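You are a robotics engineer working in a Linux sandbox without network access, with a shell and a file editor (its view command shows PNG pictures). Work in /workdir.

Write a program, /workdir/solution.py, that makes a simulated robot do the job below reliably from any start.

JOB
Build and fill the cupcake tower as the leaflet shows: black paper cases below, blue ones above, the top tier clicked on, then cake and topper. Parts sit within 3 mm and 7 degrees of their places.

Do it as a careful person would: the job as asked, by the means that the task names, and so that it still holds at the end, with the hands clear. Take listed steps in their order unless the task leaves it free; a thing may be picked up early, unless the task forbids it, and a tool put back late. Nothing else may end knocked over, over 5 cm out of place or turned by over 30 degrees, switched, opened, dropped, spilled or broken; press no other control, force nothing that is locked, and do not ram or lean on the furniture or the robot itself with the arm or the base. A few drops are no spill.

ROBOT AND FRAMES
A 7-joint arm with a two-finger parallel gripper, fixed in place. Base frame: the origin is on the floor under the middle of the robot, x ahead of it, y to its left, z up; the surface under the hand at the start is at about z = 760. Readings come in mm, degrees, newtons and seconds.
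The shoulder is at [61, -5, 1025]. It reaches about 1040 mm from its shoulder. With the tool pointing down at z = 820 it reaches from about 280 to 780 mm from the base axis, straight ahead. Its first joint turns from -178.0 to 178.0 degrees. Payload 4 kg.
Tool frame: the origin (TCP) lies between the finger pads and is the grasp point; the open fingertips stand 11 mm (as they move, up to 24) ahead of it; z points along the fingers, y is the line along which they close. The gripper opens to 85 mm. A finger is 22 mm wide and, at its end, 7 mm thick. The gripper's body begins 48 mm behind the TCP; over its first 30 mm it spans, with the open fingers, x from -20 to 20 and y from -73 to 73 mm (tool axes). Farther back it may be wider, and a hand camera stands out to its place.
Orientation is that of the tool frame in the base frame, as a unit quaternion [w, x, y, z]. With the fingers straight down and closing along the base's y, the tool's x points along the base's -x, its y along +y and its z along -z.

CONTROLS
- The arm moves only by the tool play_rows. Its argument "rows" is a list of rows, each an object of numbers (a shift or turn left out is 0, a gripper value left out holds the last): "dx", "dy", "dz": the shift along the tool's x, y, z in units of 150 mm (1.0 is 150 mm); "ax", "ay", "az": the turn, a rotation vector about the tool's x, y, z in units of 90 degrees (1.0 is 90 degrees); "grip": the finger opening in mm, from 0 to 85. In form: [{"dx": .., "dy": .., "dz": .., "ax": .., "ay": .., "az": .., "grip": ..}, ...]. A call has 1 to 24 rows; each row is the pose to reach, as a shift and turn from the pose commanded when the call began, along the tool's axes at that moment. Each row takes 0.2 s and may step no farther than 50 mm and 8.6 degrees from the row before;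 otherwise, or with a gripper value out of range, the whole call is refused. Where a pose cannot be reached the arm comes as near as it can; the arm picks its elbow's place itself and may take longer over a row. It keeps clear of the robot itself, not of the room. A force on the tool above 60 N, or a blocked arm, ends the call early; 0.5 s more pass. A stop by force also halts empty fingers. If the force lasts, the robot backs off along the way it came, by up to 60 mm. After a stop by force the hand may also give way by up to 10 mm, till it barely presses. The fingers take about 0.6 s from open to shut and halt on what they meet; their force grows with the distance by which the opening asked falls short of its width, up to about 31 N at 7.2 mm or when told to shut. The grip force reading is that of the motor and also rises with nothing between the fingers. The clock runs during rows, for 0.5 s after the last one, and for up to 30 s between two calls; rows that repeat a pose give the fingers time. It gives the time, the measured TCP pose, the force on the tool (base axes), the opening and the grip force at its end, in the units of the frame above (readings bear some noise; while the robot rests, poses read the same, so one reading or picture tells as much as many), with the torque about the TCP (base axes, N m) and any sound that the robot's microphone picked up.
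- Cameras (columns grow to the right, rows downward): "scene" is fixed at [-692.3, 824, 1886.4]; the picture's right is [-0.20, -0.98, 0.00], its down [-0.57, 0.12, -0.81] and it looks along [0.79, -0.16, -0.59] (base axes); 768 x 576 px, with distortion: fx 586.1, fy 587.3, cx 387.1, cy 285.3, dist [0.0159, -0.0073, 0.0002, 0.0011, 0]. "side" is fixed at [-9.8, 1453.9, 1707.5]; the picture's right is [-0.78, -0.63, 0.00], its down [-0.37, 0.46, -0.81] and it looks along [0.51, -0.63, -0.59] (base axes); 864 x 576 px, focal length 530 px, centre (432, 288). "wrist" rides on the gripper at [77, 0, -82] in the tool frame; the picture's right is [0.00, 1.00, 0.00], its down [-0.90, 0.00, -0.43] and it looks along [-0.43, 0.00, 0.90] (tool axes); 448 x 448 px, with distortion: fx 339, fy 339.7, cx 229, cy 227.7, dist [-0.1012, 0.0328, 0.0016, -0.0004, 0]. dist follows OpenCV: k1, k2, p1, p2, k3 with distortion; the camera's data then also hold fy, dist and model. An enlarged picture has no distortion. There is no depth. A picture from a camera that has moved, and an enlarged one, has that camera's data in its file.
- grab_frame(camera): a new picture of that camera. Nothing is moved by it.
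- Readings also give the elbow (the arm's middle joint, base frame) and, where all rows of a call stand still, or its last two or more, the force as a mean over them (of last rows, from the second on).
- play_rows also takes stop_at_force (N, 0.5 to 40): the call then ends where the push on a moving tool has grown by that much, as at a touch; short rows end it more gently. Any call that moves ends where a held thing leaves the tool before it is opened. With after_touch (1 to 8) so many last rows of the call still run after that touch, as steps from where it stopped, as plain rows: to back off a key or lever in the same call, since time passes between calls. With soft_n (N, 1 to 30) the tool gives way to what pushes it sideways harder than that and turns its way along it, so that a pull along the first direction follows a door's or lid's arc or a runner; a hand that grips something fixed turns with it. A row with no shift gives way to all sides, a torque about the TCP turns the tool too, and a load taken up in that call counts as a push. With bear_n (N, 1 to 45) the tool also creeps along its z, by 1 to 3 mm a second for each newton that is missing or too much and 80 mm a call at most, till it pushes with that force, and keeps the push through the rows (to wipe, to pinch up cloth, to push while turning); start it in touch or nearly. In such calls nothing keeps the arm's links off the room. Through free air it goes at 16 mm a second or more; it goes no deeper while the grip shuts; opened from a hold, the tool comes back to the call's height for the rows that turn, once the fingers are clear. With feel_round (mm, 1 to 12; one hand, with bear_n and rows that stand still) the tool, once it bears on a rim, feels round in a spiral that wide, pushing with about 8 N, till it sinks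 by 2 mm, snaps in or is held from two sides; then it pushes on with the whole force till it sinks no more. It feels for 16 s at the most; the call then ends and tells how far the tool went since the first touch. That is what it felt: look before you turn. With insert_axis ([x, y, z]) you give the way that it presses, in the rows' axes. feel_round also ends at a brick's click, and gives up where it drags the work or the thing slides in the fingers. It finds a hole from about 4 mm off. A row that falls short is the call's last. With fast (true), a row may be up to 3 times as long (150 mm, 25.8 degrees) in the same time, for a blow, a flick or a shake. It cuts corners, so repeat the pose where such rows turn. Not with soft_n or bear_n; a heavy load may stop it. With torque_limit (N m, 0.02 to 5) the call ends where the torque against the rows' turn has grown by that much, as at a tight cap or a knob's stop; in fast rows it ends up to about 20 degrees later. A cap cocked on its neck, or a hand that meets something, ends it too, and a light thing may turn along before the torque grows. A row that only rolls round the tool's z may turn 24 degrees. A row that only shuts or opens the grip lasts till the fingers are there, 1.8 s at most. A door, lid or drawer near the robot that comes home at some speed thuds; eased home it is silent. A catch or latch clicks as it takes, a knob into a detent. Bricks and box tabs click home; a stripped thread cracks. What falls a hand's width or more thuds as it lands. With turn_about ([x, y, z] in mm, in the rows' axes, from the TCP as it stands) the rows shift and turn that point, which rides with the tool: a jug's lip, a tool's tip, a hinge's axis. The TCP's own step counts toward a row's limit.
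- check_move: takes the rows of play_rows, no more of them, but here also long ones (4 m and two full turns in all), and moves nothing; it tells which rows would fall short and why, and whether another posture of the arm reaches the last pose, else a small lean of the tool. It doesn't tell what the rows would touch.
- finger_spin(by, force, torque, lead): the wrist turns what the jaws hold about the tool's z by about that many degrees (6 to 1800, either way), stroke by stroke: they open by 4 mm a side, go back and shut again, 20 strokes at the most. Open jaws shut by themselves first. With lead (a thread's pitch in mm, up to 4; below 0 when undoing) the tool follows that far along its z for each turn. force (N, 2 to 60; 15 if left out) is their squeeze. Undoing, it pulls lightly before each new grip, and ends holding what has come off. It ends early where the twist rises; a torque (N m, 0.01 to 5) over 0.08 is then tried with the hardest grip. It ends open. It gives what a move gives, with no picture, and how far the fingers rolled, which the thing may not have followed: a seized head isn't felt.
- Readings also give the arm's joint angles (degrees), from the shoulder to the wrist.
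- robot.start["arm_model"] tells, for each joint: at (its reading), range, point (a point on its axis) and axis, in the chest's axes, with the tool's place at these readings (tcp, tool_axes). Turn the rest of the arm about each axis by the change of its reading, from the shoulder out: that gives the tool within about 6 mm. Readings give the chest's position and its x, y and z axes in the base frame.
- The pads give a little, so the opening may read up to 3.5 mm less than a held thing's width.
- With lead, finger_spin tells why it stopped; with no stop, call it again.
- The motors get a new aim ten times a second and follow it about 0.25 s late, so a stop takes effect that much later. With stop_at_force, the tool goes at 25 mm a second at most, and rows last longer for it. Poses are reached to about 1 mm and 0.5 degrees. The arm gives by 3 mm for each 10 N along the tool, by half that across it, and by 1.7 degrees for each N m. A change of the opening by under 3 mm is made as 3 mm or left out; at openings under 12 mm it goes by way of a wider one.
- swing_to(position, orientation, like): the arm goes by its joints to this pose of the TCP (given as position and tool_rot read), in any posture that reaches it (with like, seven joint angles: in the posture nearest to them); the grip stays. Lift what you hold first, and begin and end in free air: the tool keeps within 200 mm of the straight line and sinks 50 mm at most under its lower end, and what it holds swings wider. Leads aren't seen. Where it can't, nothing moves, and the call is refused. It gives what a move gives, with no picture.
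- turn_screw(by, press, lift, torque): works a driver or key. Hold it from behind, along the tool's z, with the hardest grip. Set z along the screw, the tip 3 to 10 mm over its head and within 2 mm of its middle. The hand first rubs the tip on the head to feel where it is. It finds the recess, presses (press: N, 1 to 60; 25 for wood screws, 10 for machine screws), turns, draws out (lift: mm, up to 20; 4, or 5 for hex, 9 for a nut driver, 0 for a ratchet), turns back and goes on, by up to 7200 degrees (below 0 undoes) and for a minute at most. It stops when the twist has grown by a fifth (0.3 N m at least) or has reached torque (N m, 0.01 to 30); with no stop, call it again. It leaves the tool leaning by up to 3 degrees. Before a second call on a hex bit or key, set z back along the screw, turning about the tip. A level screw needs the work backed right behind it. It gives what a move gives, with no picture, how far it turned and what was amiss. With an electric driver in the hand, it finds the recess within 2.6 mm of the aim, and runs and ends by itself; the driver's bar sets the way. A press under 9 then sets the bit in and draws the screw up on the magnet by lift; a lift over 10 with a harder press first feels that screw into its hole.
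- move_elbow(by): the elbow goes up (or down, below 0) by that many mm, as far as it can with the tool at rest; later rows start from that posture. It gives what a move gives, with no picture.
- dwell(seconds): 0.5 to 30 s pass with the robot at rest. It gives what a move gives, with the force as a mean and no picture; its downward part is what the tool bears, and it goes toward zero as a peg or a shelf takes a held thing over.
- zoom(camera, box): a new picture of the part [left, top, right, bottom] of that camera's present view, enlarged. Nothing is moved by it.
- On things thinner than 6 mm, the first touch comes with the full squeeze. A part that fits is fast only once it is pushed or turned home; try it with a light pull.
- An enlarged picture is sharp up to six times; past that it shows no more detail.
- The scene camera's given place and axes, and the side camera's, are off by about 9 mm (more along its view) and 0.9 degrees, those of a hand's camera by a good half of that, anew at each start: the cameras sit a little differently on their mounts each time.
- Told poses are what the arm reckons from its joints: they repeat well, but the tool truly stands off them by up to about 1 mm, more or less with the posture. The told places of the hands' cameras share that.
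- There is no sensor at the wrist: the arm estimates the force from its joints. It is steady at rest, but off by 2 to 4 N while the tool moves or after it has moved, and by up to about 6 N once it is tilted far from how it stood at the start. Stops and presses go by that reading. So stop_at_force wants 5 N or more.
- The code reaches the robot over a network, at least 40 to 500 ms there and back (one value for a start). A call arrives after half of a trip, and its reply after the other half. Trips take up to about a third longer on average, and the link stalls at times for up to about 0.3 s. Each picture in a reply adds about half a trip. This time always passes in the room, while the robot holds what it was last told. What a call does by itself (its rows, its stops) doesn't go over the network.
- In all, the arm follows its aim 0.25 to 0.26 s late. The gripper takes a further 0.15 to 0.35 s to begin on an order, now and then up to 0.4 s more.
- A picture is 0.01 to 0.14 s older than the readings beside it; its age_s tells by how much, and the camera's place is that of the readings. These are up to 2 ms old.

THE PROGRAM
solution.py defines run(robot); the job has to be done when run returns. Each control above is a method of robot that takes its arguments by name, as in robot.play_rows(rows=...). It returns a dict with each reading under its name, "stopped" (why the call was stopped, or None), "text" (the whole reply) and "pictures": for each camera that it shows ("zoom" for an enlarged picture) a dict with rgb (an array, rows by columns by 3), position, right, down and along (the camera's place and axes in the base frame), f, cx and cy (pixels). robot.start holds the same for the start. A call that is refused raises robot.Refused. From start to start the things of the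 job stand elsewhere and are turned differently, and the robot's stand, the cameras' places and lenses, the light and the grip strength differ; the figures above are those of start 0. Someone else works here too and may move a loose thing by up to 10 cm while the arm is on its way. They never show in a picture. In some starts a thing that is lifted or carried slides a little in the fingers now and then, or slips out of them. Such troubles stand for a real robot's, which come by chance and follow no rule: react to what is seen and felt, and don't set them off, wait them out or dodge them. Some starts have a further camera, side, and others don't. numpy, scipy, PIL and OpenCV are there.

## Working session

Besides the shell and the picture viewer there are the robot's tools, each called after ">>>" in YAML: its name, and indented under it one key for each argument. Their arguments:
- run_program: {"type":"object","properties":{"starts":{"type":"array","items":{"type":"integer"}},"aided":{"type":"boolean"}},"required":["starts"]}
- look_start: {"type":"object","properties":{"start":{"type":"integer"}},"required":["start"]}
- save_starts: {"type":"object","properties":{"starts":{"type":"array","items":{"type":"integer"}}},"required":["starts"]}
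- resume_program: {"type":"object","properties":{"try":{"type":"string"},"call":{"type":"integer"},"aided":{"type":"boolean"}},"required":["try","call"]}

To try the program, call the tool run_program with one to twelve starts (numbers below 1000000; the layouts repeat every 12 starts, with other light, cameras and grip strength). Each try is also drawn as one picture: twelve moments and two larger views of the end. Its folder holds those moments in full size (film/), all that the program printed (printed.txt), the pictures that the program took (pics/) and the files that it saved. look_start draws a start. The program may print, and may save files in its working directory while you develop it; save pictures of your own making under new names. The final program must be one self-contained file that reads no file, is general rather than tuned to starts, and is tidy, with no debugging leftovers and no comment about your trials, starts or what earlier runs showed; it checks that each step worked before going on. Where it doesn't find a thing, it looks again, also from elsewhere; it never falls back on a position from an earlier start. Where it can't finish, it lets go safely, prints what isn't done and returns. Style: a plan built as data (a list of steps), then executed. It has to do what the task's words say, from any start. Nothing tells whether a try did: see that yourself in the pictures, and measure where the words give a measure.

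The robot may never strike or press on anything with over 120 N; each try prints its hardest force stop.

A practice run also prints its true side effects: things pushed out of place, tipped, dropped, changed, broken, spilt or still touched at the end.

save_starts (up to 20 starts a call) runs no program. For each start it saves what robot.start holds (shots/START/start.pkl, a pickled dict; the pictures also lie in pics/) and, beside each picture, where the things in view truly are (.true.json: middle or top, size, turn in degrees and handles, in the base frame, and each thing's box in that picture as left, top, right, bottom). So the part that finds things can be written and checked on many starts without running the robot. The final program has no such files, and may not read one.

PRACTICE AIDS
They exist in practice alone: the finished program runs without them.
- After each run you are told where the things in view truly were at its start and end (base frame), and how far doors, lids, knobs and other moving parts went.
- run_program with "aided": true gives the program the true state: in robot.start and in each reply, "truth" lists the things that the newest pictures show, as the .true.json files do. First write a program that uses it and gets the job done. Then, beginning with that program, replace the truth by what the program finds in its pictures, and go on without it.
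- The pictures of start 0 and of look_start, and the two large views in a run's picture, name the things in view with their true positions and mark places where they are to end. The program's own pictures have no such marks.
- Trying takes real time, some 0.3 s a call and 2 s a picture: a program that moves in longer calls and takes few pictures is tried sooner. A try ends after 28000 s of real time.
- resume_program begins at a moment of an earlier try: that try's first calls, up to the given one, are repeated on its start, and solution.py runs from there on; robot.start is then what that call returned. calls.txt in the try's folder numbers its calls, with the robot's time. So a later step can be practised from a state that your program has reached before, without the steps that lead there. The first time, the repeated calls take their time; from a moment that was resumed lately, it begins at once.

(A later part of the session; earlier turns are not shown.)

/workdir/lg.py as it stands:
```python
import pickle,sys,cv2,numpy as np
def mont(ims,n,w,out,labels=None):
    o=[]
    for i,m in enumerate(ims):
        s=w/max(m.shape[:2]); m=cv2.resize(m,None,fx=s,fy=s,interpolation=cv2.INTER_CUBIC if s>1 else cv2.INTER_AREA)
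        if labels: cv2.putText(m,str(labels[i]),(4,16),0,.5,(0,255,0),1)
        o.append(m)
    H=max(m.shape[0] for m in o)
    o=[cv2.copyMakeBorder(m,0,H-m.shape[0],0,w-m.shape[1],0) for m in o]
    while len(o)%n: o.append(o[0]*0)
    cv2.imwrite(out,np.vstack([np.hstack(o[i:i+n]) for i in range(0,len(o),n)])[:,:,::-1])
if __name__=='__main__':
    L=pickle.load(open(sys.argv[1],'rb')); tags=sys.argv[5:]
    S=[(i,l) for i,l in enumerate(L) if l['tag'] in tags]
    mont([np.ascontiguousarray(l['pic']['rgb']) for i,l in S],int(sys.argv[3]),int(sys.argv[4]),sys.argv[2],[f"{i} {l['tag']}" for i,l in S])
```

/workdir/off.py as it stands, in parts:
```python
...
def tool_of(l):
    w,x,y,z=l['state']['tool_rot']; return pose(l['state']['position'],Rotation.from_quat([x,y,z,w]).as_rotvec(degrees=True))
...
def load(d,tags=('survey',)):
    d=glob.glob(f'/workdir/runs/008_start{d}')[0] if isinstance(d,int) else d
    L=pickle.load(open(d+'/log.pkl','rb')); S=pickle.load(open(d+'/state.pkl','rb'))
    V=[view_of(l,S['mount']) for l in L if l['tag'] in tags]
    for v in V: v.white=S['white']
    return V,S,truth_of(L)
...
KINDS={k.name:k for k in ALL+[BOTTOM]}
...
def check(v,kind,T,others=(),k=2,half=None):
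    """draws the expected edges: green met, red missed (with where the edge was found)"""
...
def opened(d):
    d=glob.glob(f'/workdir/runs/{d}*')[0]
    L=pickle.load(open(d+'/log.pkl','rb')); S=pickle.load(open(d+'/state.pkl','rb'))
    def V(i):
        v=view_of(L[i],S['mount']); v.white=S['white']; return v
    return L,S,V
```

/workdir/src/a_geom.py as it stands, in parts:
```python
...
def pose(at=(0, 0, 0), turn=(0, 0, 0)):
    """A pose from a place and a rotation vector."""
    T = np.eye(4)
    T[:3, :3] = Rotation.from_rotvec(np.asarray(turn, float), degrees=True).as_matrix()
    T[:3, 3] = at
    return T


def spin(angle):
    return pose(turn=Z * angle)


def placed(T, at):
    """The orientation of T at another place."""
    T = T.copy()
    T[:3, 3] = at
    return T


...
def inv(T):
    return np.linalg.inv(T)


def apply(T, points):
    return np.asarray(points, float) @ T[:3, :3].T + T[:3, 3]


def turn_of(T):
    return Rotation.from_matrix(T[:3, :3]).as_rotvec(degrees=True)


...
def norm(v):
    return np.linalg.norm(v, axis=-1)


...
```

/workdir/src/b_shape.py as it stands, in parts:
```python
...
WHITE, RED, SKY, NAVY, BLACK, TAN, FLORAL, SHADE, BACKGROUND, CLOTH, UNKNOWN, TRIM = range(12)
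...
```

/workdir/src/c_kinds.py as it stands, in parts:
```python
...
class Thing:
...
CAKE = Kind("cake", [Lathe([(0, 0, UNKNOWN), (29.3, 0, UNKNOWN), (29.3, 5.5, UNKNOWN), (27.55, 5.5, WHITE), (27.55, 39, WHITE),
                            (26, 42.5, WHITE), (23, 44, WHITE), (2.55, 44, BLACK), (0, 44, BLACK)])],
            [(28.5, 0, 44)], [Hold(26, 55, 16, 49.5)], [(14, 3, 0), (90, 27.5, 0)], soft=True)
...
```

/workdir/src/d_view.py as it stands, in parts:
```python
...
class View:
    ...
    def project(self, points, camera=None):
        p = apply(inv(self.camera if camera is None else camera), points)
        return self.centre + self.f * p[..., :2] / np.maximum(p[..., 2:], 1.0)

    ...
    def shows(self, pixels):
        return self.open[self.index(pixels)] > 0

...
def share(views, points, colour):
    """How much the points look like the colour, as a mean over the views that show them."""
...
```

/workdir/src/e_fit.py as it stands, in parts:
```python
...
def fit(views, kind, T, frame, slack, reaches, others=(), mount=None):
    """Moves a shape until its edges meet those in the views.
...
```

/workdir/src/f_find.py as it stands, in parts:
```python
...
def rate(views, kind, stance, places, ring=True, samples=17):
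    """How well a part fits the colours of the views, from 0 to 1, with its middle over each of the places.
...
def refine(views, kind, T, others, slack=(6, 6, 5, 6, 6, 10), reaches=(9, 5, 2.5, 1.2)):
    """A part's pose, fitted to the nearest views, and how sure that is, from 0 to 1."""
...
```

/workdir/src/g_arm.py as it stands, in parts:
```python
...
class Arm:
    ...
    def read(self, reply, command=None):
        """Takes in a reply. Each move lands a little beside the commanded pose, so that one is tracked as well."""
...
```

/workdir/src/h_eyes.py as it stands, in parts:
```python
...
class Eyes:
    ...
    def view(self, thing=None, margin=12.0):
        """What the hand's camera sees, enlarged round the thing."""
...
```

View /workdir/v/a.png

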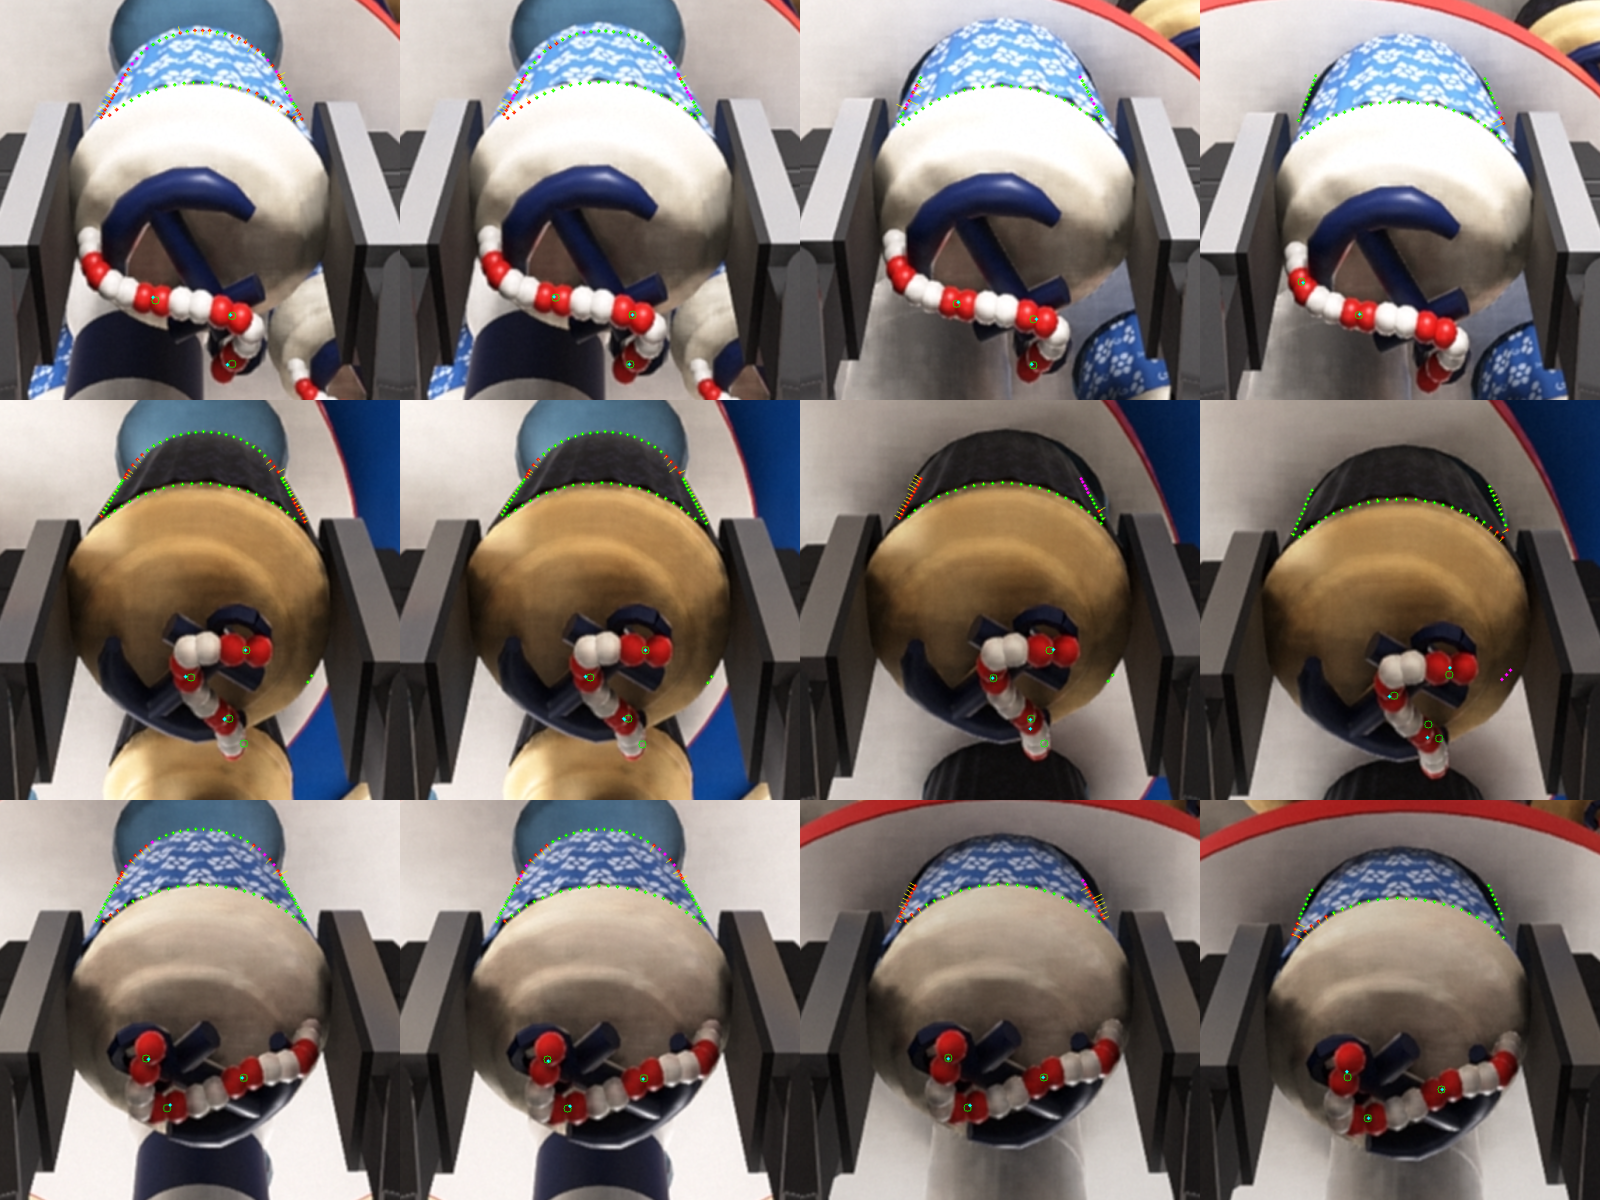

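```bash
cd /workdir && cat > o28.py <<'E'
from off import *
import re
np.set_printoptions(suppress=True,linewidth=200,precision=1)
def cases(run):
    """(pic index, kind, prior in-hand pose, seated things) of each first load picture"""
    L,S,V=opened(run); d=glob.glob(f'runs/{run}*')[0]; sn=pickle.load(open(d+'/snaps.pkl','rb')); lines=open(d+'/log.txt').read().split('\n'); out=[]
    for k,l in enumerate(lines):
        if l.startswith('=== step'): step=int(l.split()[2]); name=l.split(' ',3)[3].rsplit(' call',1)[0]
        m=re.search(r'pic (\d+) load',l)
        if m and lines[k+1].startswith('load'):
            v=[float(x) for x in re.findall(r'-?\d+\.\d*',lines[k+1])]; at,yaw,t,dd,turn=np.array(v[:3]),v[3],v[4],np.array(v[5:8]),np.array(v[8:11])
            # tilt direction from the offset of the origin
            h=pose(at)@pose(turn=Y*np.sign(at[0])*(180-t))@spin(yaw)@pose(turn=X*180)
            if 180-t<4: h=pose(at-dd)@spin(yaw-turn[2])@pose(turn=X*180)
            else: h=placed(pose(turn=-turn)@h,at-dd)
            out.append((int(m[1]),KINDS[name],h,[Thing(KINDS[n],T,s) for n,T,s in sn[step]['things'] if s]))
    return L,V,out
if __name__=='__main__':
    L,V,C=cases('024')
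    for i,kind,h,th in C:
        if not kind.soft or L[i-1]['tag']!='hover': continue
        tl=tool_of(L[i]); op=L[i]['state']['opening']; o=[]; v=V(i)
        for s in (.9,.92,.94,.96,.98,1):
            sq=tl@np.diag([1,s,1,1])@h; F,met,_=fit([v],kind,sq,placed(tl,apply(tl,Z*5)),[.8, .4, 2.5, .7, 2.5, 1.5], (4, 2, 1, 1),th); G=inv(tl)@F@inv(sq)@tl@h
            o.append('%.2f(%.1f %.1f %.1f)'%(met,*(G[:3,3]-h[:3,3])[::2],turn_of(G@inv(h))[1]))
        print(i,kind.name[-10:],op,*o)
E
python3 o28.py; cat > o29.py <<'E'
from off import *
L,S,V=opened('024'); sn=pickle.load(open('runs/024_start36/snaps.pkl','rb'))
th=[Thing(KINDS[n],T,s) for n,T,s in sn[14]['things'] if s]
T=pose([582.3,138.9,769]); ims=[]
for a in (10,158,181,199):
    views=[V(i) for i in range(a,a+8)]
    T2,met=refine(views,CAKE,T,th); print(a,'met %.2f'%met,rate(views,CAKE,T2,np.zeros((1,3))),share(views,apply(T,[Z*31]),UNKNOWN))
    vs=sorted((view for view in views if view.shows(view.project(T[:3,3]+Z*22))), key=lambda view: norm(view.eye - T[:3,3]))[:4]
    ims+=[check(v,CAKE,T2,k=4,half=42) for v in vs]
mont(ims,6,260,'v/a.png')
E
python3 o29.py
```

```text
25 black case 41.0 0.73(0.5 -1.0 -0.4) 0.86(0.4 -0.8 -0.5) 0.87(0.2 -0.7 -0.6) 0.84(-0.2 -0.4 -0.7) 0.84(-0.5 -0.2 -0.9) 0.69(-0.6 -0.2 -0.9)
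31 black case 41.3 0.66(0.2 1.1 -0.8) 0.69(0.3 1.2 -0.6) 0.71(0.3 1.3 -0.5) 0.78(0.1 1.6 -0.4) 0.75(-0.0 1.7 -0.5) 0.69(-0.4 1.8 -0.7)
37 black case 40.6 0.83(-0.2 -0.4 -0.4) 0.88(-0.3 -0.3 -0.5) 0.89(-0.5 -0.1 -0.5) 0.88(-0.8 0.0 -0.8) 0.85(-1.3 0.1 -1.2) 0.72(-1.2 0.2 -1.1)
43 black case 40.6 0.92(-0.1 0.2 0.2) 0.94(-0.3 0.4 0.3) 0.95(-0.5 0.8 0.4) 0.97(-0.7 0.8 0.2) 0.87(-0.7 0.3 -0.1) 0.84(-0.7 0.1 -0.3)
49 black case 40.2 0.90(-0.6 -1.3 0.2) 0.92(-0.8 -1.2 0.1) 0.90(-1.0 -1.1 0.0) 0.84(-1.2 -1.2 -0.3) 0.78(-1.5 -1.5 -0.8) 0.71(-1.7 -1.7 -1.2)
55 black case 41.3 0.77(0.3 -0.4 -0.1) 0.90(0.3 -0.3 0.0) 0.90(0.2 -0.1 0.1) 0.89(0.2 0.2 0.4) 0.86(0.1 0.4 0.5) 0.74(-0.1 0.3 0.2)
88  blue case 41.7 0.73(-0.0 -0.6 0.3) 0.84(-0.2 -0.4 0.3) 0.82(-0.2 -0.5 0.3) 0.75(-0.5 -0.2 0.1) 0.65(-0.6 -0.2 0.1) 0.59(-0.6 -0.3 -0.0)
94  blue case 40.6 0.85(0.1 -0.7 -0.3) 0.83(-0.3 -0.5 -0.6) 0.79(-0.6 -0.4 -0.8) 0.80(-0.6 -0.5 -0.8) 0.78(-0.7 -0.3 -0.7) 0.74(-0.9 -0.1 -0.7)
114  blue case 40.6 0.89(0.2 -0.1 0.5) 0.96(0.0 -0.1 0.4) 1.00(-0.3 0.1 0.2) 1.00(-0.7 0.3 -0.1) 0.88(-1.1 0.4 -0.6) 0.76(-1.1 0.3 -0.7)
128  blue case 40.6 0.56(-1.1 -0.7 -0.8) 0.47(-1.2 -0.8 -1.1) 0.56(-0.3 -0.8 0.0) 0.51(-0.2 -1.0 -0.4) 0.50(-0.2 -1.0 -0.4) 0.63(-1.8 -1.3 -2.7)
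136  blue case 41.0 0.79(1.2 -0.0 1.9) 0.93(1.0 0.1 1.9) 0.94(0.3 0.1 1.1) 0.89(-0.4 -0.0 0.2) 0.88(-1.1 -0.3 -0.8) 0.68(-0.8 -0.0 -0.2)
145  blue case 41.3 0.85(0.4 -0.0 0.3) 0.86(0.4 0.0 0.3) 0.86(0.3 0.1 0.3) 0.87(0.2 0.2 0.4) 0.87(0.2 0.3 0.5) 0.87(0.2 0.3 0.5)
216 cake 49.5 0.67(0.3 -0.8 0.6) 0.71(0.1 -0.6 0.5) 0.70(0.0 -0.5 0.5) 0.65(0.1 -0.5 0.5) 0.60(0.1 -0.5 0.6) 0.56(0.2 -0.5 0.7)
10 met 0.98 [0.90233379] [1.]
158 met 0.99 [0.89477544] [1.]
181 met 0.98 [0.87580839] [1.]
199 met 0.99 [0.86309699] [1.]
```

View /workdir/v/a.png

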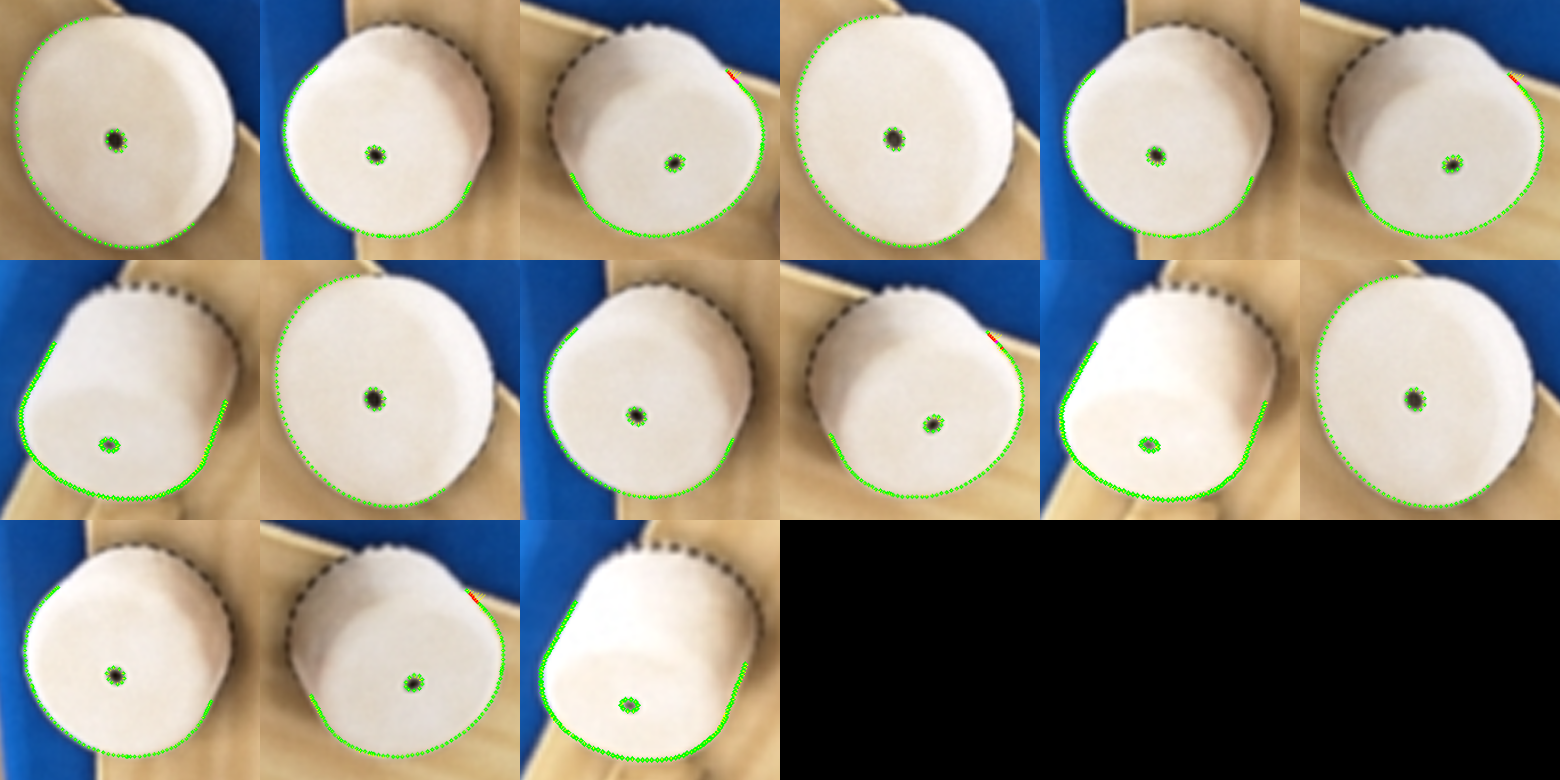

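```bash
cd /workdir; ls; wc -l src/*
```

```text
build.py
cal006s.pkl
cup.pkl
cup2.pkl
dev.py
ed.py
exp1.py
exp10.py
exp11.py
exp2.py
exp3.py
exp4.py
exp5.py
exp6.py
exp7.py
exp8.py
exp9.py
explib.py
fake.py
fake1.py
lg.py
m0.npy
m2.py
measure.py
mont.py
o1.py
o10.py
o11.py
o12.py
o13.py
o14.py
o15.py
o16.py
o17.py
o18.py
o2.py
o20.py
o21.py
o22.py
o23.py
o24.py
o25.py
o26.py
o27.py
o28.py
o29.py
o3.py
o4.py
o5.py
o6.py
o7.py
o8.py
o9.py
off.py
pics
resume.py
runs
shots
sl.sh
solution.py
src
src_bak1
start0
v
vid.py
  103 src/a_geom.py
   74 src/b_shape.py
  119 src/c_kinds.py
  153 src/d_view.py
   87 src/e_fit.py
  133 src/f_find.py
  212 src/g_arm.py
  159 src/h_eyes.py
  448 src/i_build.py
 1488 total
```

```bash
cd /workdir; cat src/a_geom.py src/b_shape.py src/c_kinds.py
```

```text
import itertools
from collections import Counter
from dataclasses import dataclass, field
from functools import cached_property

import cv2
import numpy as np
from scipy.ndimage import distance_transform_edt, gaussian_filter1d, map_coordinates
from scipy.spatial.transform import Rotation

# ---------------------------------------------------------------- poses (4 x 4; mm, degrees)

X, Y, Z = np.eye(3)


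def pose(at=(0, 0, 0), turn=(0, 0, 0)):
    """A pose from a place and a rotation vector."""
    T = np.eye(4)
    T[:3, :3] = Rotation.from_rotvec(np.asarray(turn, float), degrees=True).as_matrix()
    T[:3, 3] = at
    return T


def spin(angle):
    return pose(turn=Z * angle)


def placed(T, at):
    """The orientation of T at another place."""
    T = T.copy()
    T[:3, 3] = at
    return T


def raised(T, height):
    return placed(T, T[:3, 3] + Z * height)


def inv(T):
    return np.linalg.inv(T)


def apply(T, points):
    return np.asarray(points, float) @ T[:3, :3].T + T[:3, 3]


def turn_of(T):
    return Rotation.from_matrix(T[:3, :3]).as_rotvec(degrees=True)


def mended(T):
    """The true pose that is nearest to a slightly skewed one."""
    return pose(T[:3, 3], turn_of(T))


def norm(v):
    return np.linalg.norm(v, axis=-1)


def unit(v):
    return v / np.maximum(norm(v), 1e-9)[..., None]


def angle_between(a, b):
    return np.degrees(2 * np.arctan2(norm(unit(a) - unit(b)), norm(unit(a) + unit(b))))


def tilt_of(T):
    return angle_between(T[:3, 2], Z)


def bearing(v):
    return np.degrees(np.arctan2(v[1], v[0]))


def heading(angle):
    angle = np.radians(angle)
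    return np.stack([np.cos(angle), np.sin(angle), np.zeros_like(angle)], -1)


def wrap(angle, period=360.0):
    return (angle + period / 2) % period - period / 2


def aligned(T, axis):
    """T turned the shortest way, in place, so that its z lies along the axis."""
    turn = unit(np.cross(T[:3, 2], axis) + 1e-9 * T[:3, 0]) * angle_between(T[:3, 2], axis)
    return placed(pose(turn=turn) @ T, T[:3, 3])


def around(centre, radius, step):
    """Places on a level grid within the radius."""
    steps = np.arange(-(radius // step), radius // step + 1) * step
    offsets = np.stack(np.meshgrid(steps, steps, 0), -1).reshape(-1, 3)
    return centre + offsets[norm(offsets) <= radius]


def outside(*gaps):
    """Distance to a body from the distances to its square-set faces."""
    gaps = np.stack(gaps)
    return np.sqrt(np.sum(np.maximum(gaps, 0) ** 2, 0)) + np.minimum(gaps.max(0), 0)


# ---------------------------------------------------------------- shapes

WHITE, RED, SKY, NAVY, BLACK, TAN, FLORAL, SHADE, BACKGROUND, CLOTH, UNKNOWN, TRIM = range(12)
PAINT = np.array([(225, 220, 215), (205, 35, 35), (130, 180, 210), (25, 30, 75), (35, 30, 35), (270, 225, 155),
                  (95, 125, 180), (150, 145, 140), (110, 120, 125), (15, 60, 145), (0, 0, 0), (0, 0, 0)], float)
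PAINT = np.c_[PAINT, 130 * (np.arange(len(PAINT)) == FLORAL)]       # red, green, blue and how patterned it is


class Lathe:
    """A turned surface: corners (radius, height, colour of the stretch that follows), about the z of a frame."""

    def __init__(self, corners, frame=np.eye(4), holes=(), stripes=0):
        corners = np.array(corners, float)
        self.corners, self.colours = corners[:, :2], corners[:-1, 2].astype(int)
        self.frame, self.into = frame, inv(frame)
        self.holes, self.stripes = holes, stripes

    def cast(self, eye, rays):
        """Distance to the first hit of each ray, and the colour there."""
        o, d = apply(self.into, eye), (rays @ self.into[:3, :3].T)[:, None, :]
        start, step = self.corners[:-1], np.diff(self.corners, axis=0)
        nr, nz = unit(step)[:, 1], -unit(step)[:, 0]
        level = nr * start[:, 0] + nz * start[:, 1]
        rest = level - nz * o[2]
        a = nr ** 2 * (d[..., 0] ** 2 + d[..., 1] ** 2) - (nz * d[..., 2]) ** 2
        b = nr ** 2 * (o[0] * d[..., 0] + o[1] * d[..., 1]) + rest * nz * d[..., 2]
        c = nr ** 2 * (o[0] ** 2 + o[1] ** 2) - rest ** 2
        root = np.sqrt(np.maximum(b * b - a * c, 0))
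        t = np.stack([-b - root, -b + root]) / np.where(np.abs(a) < 1e-12, 1e-12, a)
        x, y, z = (o[k] + t * d[..., k] for k in range(3))
        r = np.hypot(x, y)
        share = ((r - start[:, 0]) * step[:, 0] + (z - start[:, 1]) * step[:, 1]) / norm(step) ** 2
        hit = (t > 0) & (share >= 0) & (share <= 1) & (np.abs(nr * r + nz * z - level) < 1e-2)
        for hx, hy, radius in self.holes:
            hit &= np.hypot(x - hx, y - hy) > radius
        t = np.where(hit, t, np.inf).min(axis=0)
        depth, colour = t.min(axis=1), self.colours[t.argmin(axis=1)]
        if self.stripes:
            p = o + np.where(np.isfinite(depth), depth, 0)[:, None] * d[:, 0]
            sector = np.floor(np.arctan2(p[:, 1], p[:, 0]) * self.stripes / np.pi)
            colour = np.where(sector % 2 == 1, RED, colour)
        return depth, colour

    def edges(self, eye, spacing):
        """Where edges may show from the eye: rows of (place along the profile, azimuth, runs round the axis)."""
        o, rows = apply(self.into, eye), []
        for i, (r, z) in enumerate(self.corners):
            count = int(min(2 * np.pi * r / spacing, 120))
            rows += [(i, 2 * np.pi * k / count, 1) for k in range(count)]
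        for i, (start, step) in enumerate(zip(self.corners, np.diff(self.corners, axis=0))):
            if abs(step[1]) > 1e-6:
                reach = (start[0] + step[0] / step[1] * (o[2] - start[1])) / max(np.hypot(o[0], o[1]), 1e-6)
                count = int(round(norm(step) / spacing)) * (abs(reach) < 1)
                rows += [(i + (k + .5) / count, np.arctan2(o[1], o[0]) + side * np.arccos(reach), 0)
                         for k in range(count) for side in (-1, 1)]
            if self.stripes:
                rows += [(i + .5, k * np.pi / self.stripes, 0) for k in range(2 * self.stripes)]
        return np.array(rows).reshape(-1, 3)

    def points(self, along, azimuth):
        r, z = (np.interp(along, np.arange(len(self.corners)), column) for column in self.corners.T)
        return apply(self.frame, np.stack([r * np.cos(azimuth), r * np.sin(azimuth), z], -1))


def cast(lathes, T, eye, rays):
    """First hits of rays on a shape that stands at T."""
    depth, colour = np.full(len(rays), np.inf), np.full(len(rays), BACKGROUND)
    eye, rays = apply(inv(T), eye), rays @ inv(T)[:3, :3].T
    for lathe in lathes:
        d, c = lathe.cast(eye, rays)
        depth, colour = np.minimum(d, depth), np.where(d < depth, c, colour)
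    return depth, colour


# ---------------------------------------------------------------- the parts (origin under the middle, z up)

WELL_RADIUS, WELL_DEPTH, PEG_SIDE, PEG_HEIGHT = 19.4, 5.0, 14.0, 12.0


@dataclass
class Hold:
    """Where the fingers take a part."""
    height: float
    width: float
    dip: float              # how far the fingertips reach past that height
    squeeze: float = 0.0    # the opening that is asked for
    sides: tuple = None     # the turns about its axis from which it can be taken; None: any


@dataclass(eq=False)
class Kind:
    name: str
    lathes: list            # how it looks
    solids: list            # the room it takes: cylinders (radius, from height, to height)
    holds: tuple = ()       # the best one first
    rests: tuple = ()       # how else than upright it may rest: (tilt, height of the origin, turn about its axis)
    yaws: tuple = (0,)      # the turns about its axis at which its outline differs
    beads: list = None      # red spots on top, which show how it is turned
    soft: bool = False

    @property
    def shows_turn(self):
        return len(self.yaws) > 1 or self.beads is not None

    @property
    def height(self):
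        return max(top for _, _, top in self.solids)

    @property
    def size(self):
        return np.hypot(max(radius for radius, _, _ in self.solids), self.height / 2)


@dataclass(eq=False)
class Thing:
    kind: Kind
    pose: np.ndarray
    seated: bool = False

    @property
    def middle(self):
        return apply(self.pose, Z * self.kind.height / 2)

    def distance(self, points):
        """How far the points are outside it."""
        p = apply(inv(self.pose), points)
        r = np.hypot(p[..., 0], p[..., 1])
        return np.min([outside(r - radius, np.abs(p[..., 2] - (low + high) / 2) - (high - low) / 2)
                       for radius, low, high in self.kind.solids], axis=0)

    def hull(self, margin=0.0):
        """Points all over it."""
        return apply(self.pose, [r * heading(a) + Z * z for radius, low, high in self.kind.solids
                                 for r in np.arange(radius + margin, 0, -22) for z in (low, (low + high) / 2, high + margin)
                                 for a in np.linspace(0, 360, max(6, int(r / 2.5)), endpoint=False)])


def wells(count, radius, first):
    return [radius * heading(first + 360 / count * k) for k in range(count)]


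def square_peg(height):
    return [(10, height, UNKNOWN), (10, height + PEG_HEIGHT, UNKNOWN), (0, height + PEG_HEIGHT, UNKNOWN)]


def plate(radius, low, high):
    return [(0, low, SHADE), (radius, low, RED), (radius, high, RED), (radius - .45, high, WHITE)]


def tier(radius, top, hub, places):
    body = plate(radius, top - 10, top) + [(16.5, top, UNKNOWN), (16.5, hub, UNKNOWN)] + square_peg(hub)
    well = [(0, top - WELL_DEPTH, SKY), (WELL_RADIUS, top - WELL_DEPTH, SHADE), (WELL_RADIUS, top, SHADE)]
    return [Lathe(body, holes=[(x, y, WELL_RADIUS) for x, y, _ in places])] + [Lathe(well, pose(p)) for p in places]


def pillar(name, band, peg):
    body = [(0, 0, SHADE), (16, 0, WHITE), (16, 16, WHITE), (13.5, 20.5, WHITE), (13.5, 26.1, band),
            (13.5, 42.1, WHITE), (13.5, 51.8, WHITE), (16, 56, WHITE), (16, 62.2, WHITE)]
    return Kind(name, [Lathe(body + peg)], [(16, 0, 62), (10, 62, peg[-1][1])], [Hold(59, 32, 19)], [(90, 16, 0)])


def cupcake(name, case, icing):
    paper = [(0, .5, case), (17.95, .5, case), (22.35, 28.4, icing), (0, 28.4, icing)]
    swirl = [(20, -3, icing), (22.5, 2.3, icing), (21.2, 5.2, icing), (16.7, 10.5, UNKNOWN), (17, 17, UNKNOWN),
             (12, 20, TRIM), (0, 20, TRIM)]
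    rope = np.array([(-3.3, 3.65, 50.05), (1, 11.65, 50), (6.5, -2.1, 47.5), (13.3, -8.7, 43.5)])
    return Kind(name, [Lathe(paper), Lathe(swirl, pose((-.75, 0, 30), (5, -.8, 0)))], [(23, 0, 40), (19, 40, 55)],
                [Hold(30, 45, 16, 40.7)], [(81, 17.5, 0)], beads=rope, soft=True)


def life_ring():
    tube = [(14 + 4.2 * x, 4.2 * y, WHITE) for x, y, _ in heading(np.arange(15, 376, 30))]
    stick = [(0, 0, UNKNOWN), (1.7, 0, UNKNOWN), (1.7, 18, WHITE), (1.7, 33, WHITE)]
    return [Lathe(tube, pose(Z * 50, X * 90) @ spin(67.5), stripes=4), Lathe(stick)]


BOTTOM_WELLS, MIDDLE_WELLS = wells(6, 76.1, 0), wells(4, 52.1, 45)
BOTTOM = Kind("bottom tier", tier(104.65, 28, 36, BOTTOM_WELLS), [(105, 0, 28), (16, 28, 36), (10, 36, 48)], yaws=range(0, 60, 12))
MIDDLE = Kind("middle tier", tier(78.6, 10, 24, MIDDLE_WELLS), [(79, 0, 10), (16, 10, 24), (10, 24, 36)],
              [Hold(19, 32, 6)], yaws=range(0, 90, 15))
TOP = Kind("top tier", [Lathe(plate(42.5, 12, 20) + [(6.4, 20, WHITE), (6.4, 38, WHITE), (4.4, 40, WHITE), (0, 40, WHITE)])],
           [(16, 0, 12), (43, 12, 20), (6.4, 20, 40)], [Hold(33, 13, 10)], [(25, 0, 0)])
RED_PILLAR = pillar("red banded pillar", RED, square_peg(62.2))
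BLUE_PILLAR = pillar("blue banded pillar", NAVY, [(6.6, 62.2, WHITE), (6.6, 69, WHITE), (4.6, 71.2, WHITE), (0, 71.2, WHITE)])
CHOCOLATE = cupcake("cupcake in a black case", BLACK, TAN)
VANILLA = cupcake("cupcake in a blue case", FLORAL, WHITE)
CAKE = Kind("cake", [Lathe([(0, 0, UNKNOWN), (29.3, 0, UNKNOWN), (29.3, 5.5, UNKNOWN), (27.55, 5.5, WHITE), (27.55, 39, WHITE),
                            (26, 42.5, WHITE), (23, 44, WHITE), (2.55, 44, BLACK), (0, 44, BLACK)])],
            [(28.5, 0, 44)], [Hold(26, 55, 16, 49.5)], [(14, 3, 0), (90, 27.5, 0)], soft=True)
TOPPER = Kind("topper", life_ring(), [(2, 0, 32), (18, 32, 68)],
              [Hold(50, 8.4, 14, 6.3, (0, 180)), Hold(50, 36.4, 2.5, sides=(90, 270))], [(86, 1.7, 90)], range(0, 180, 22))
```

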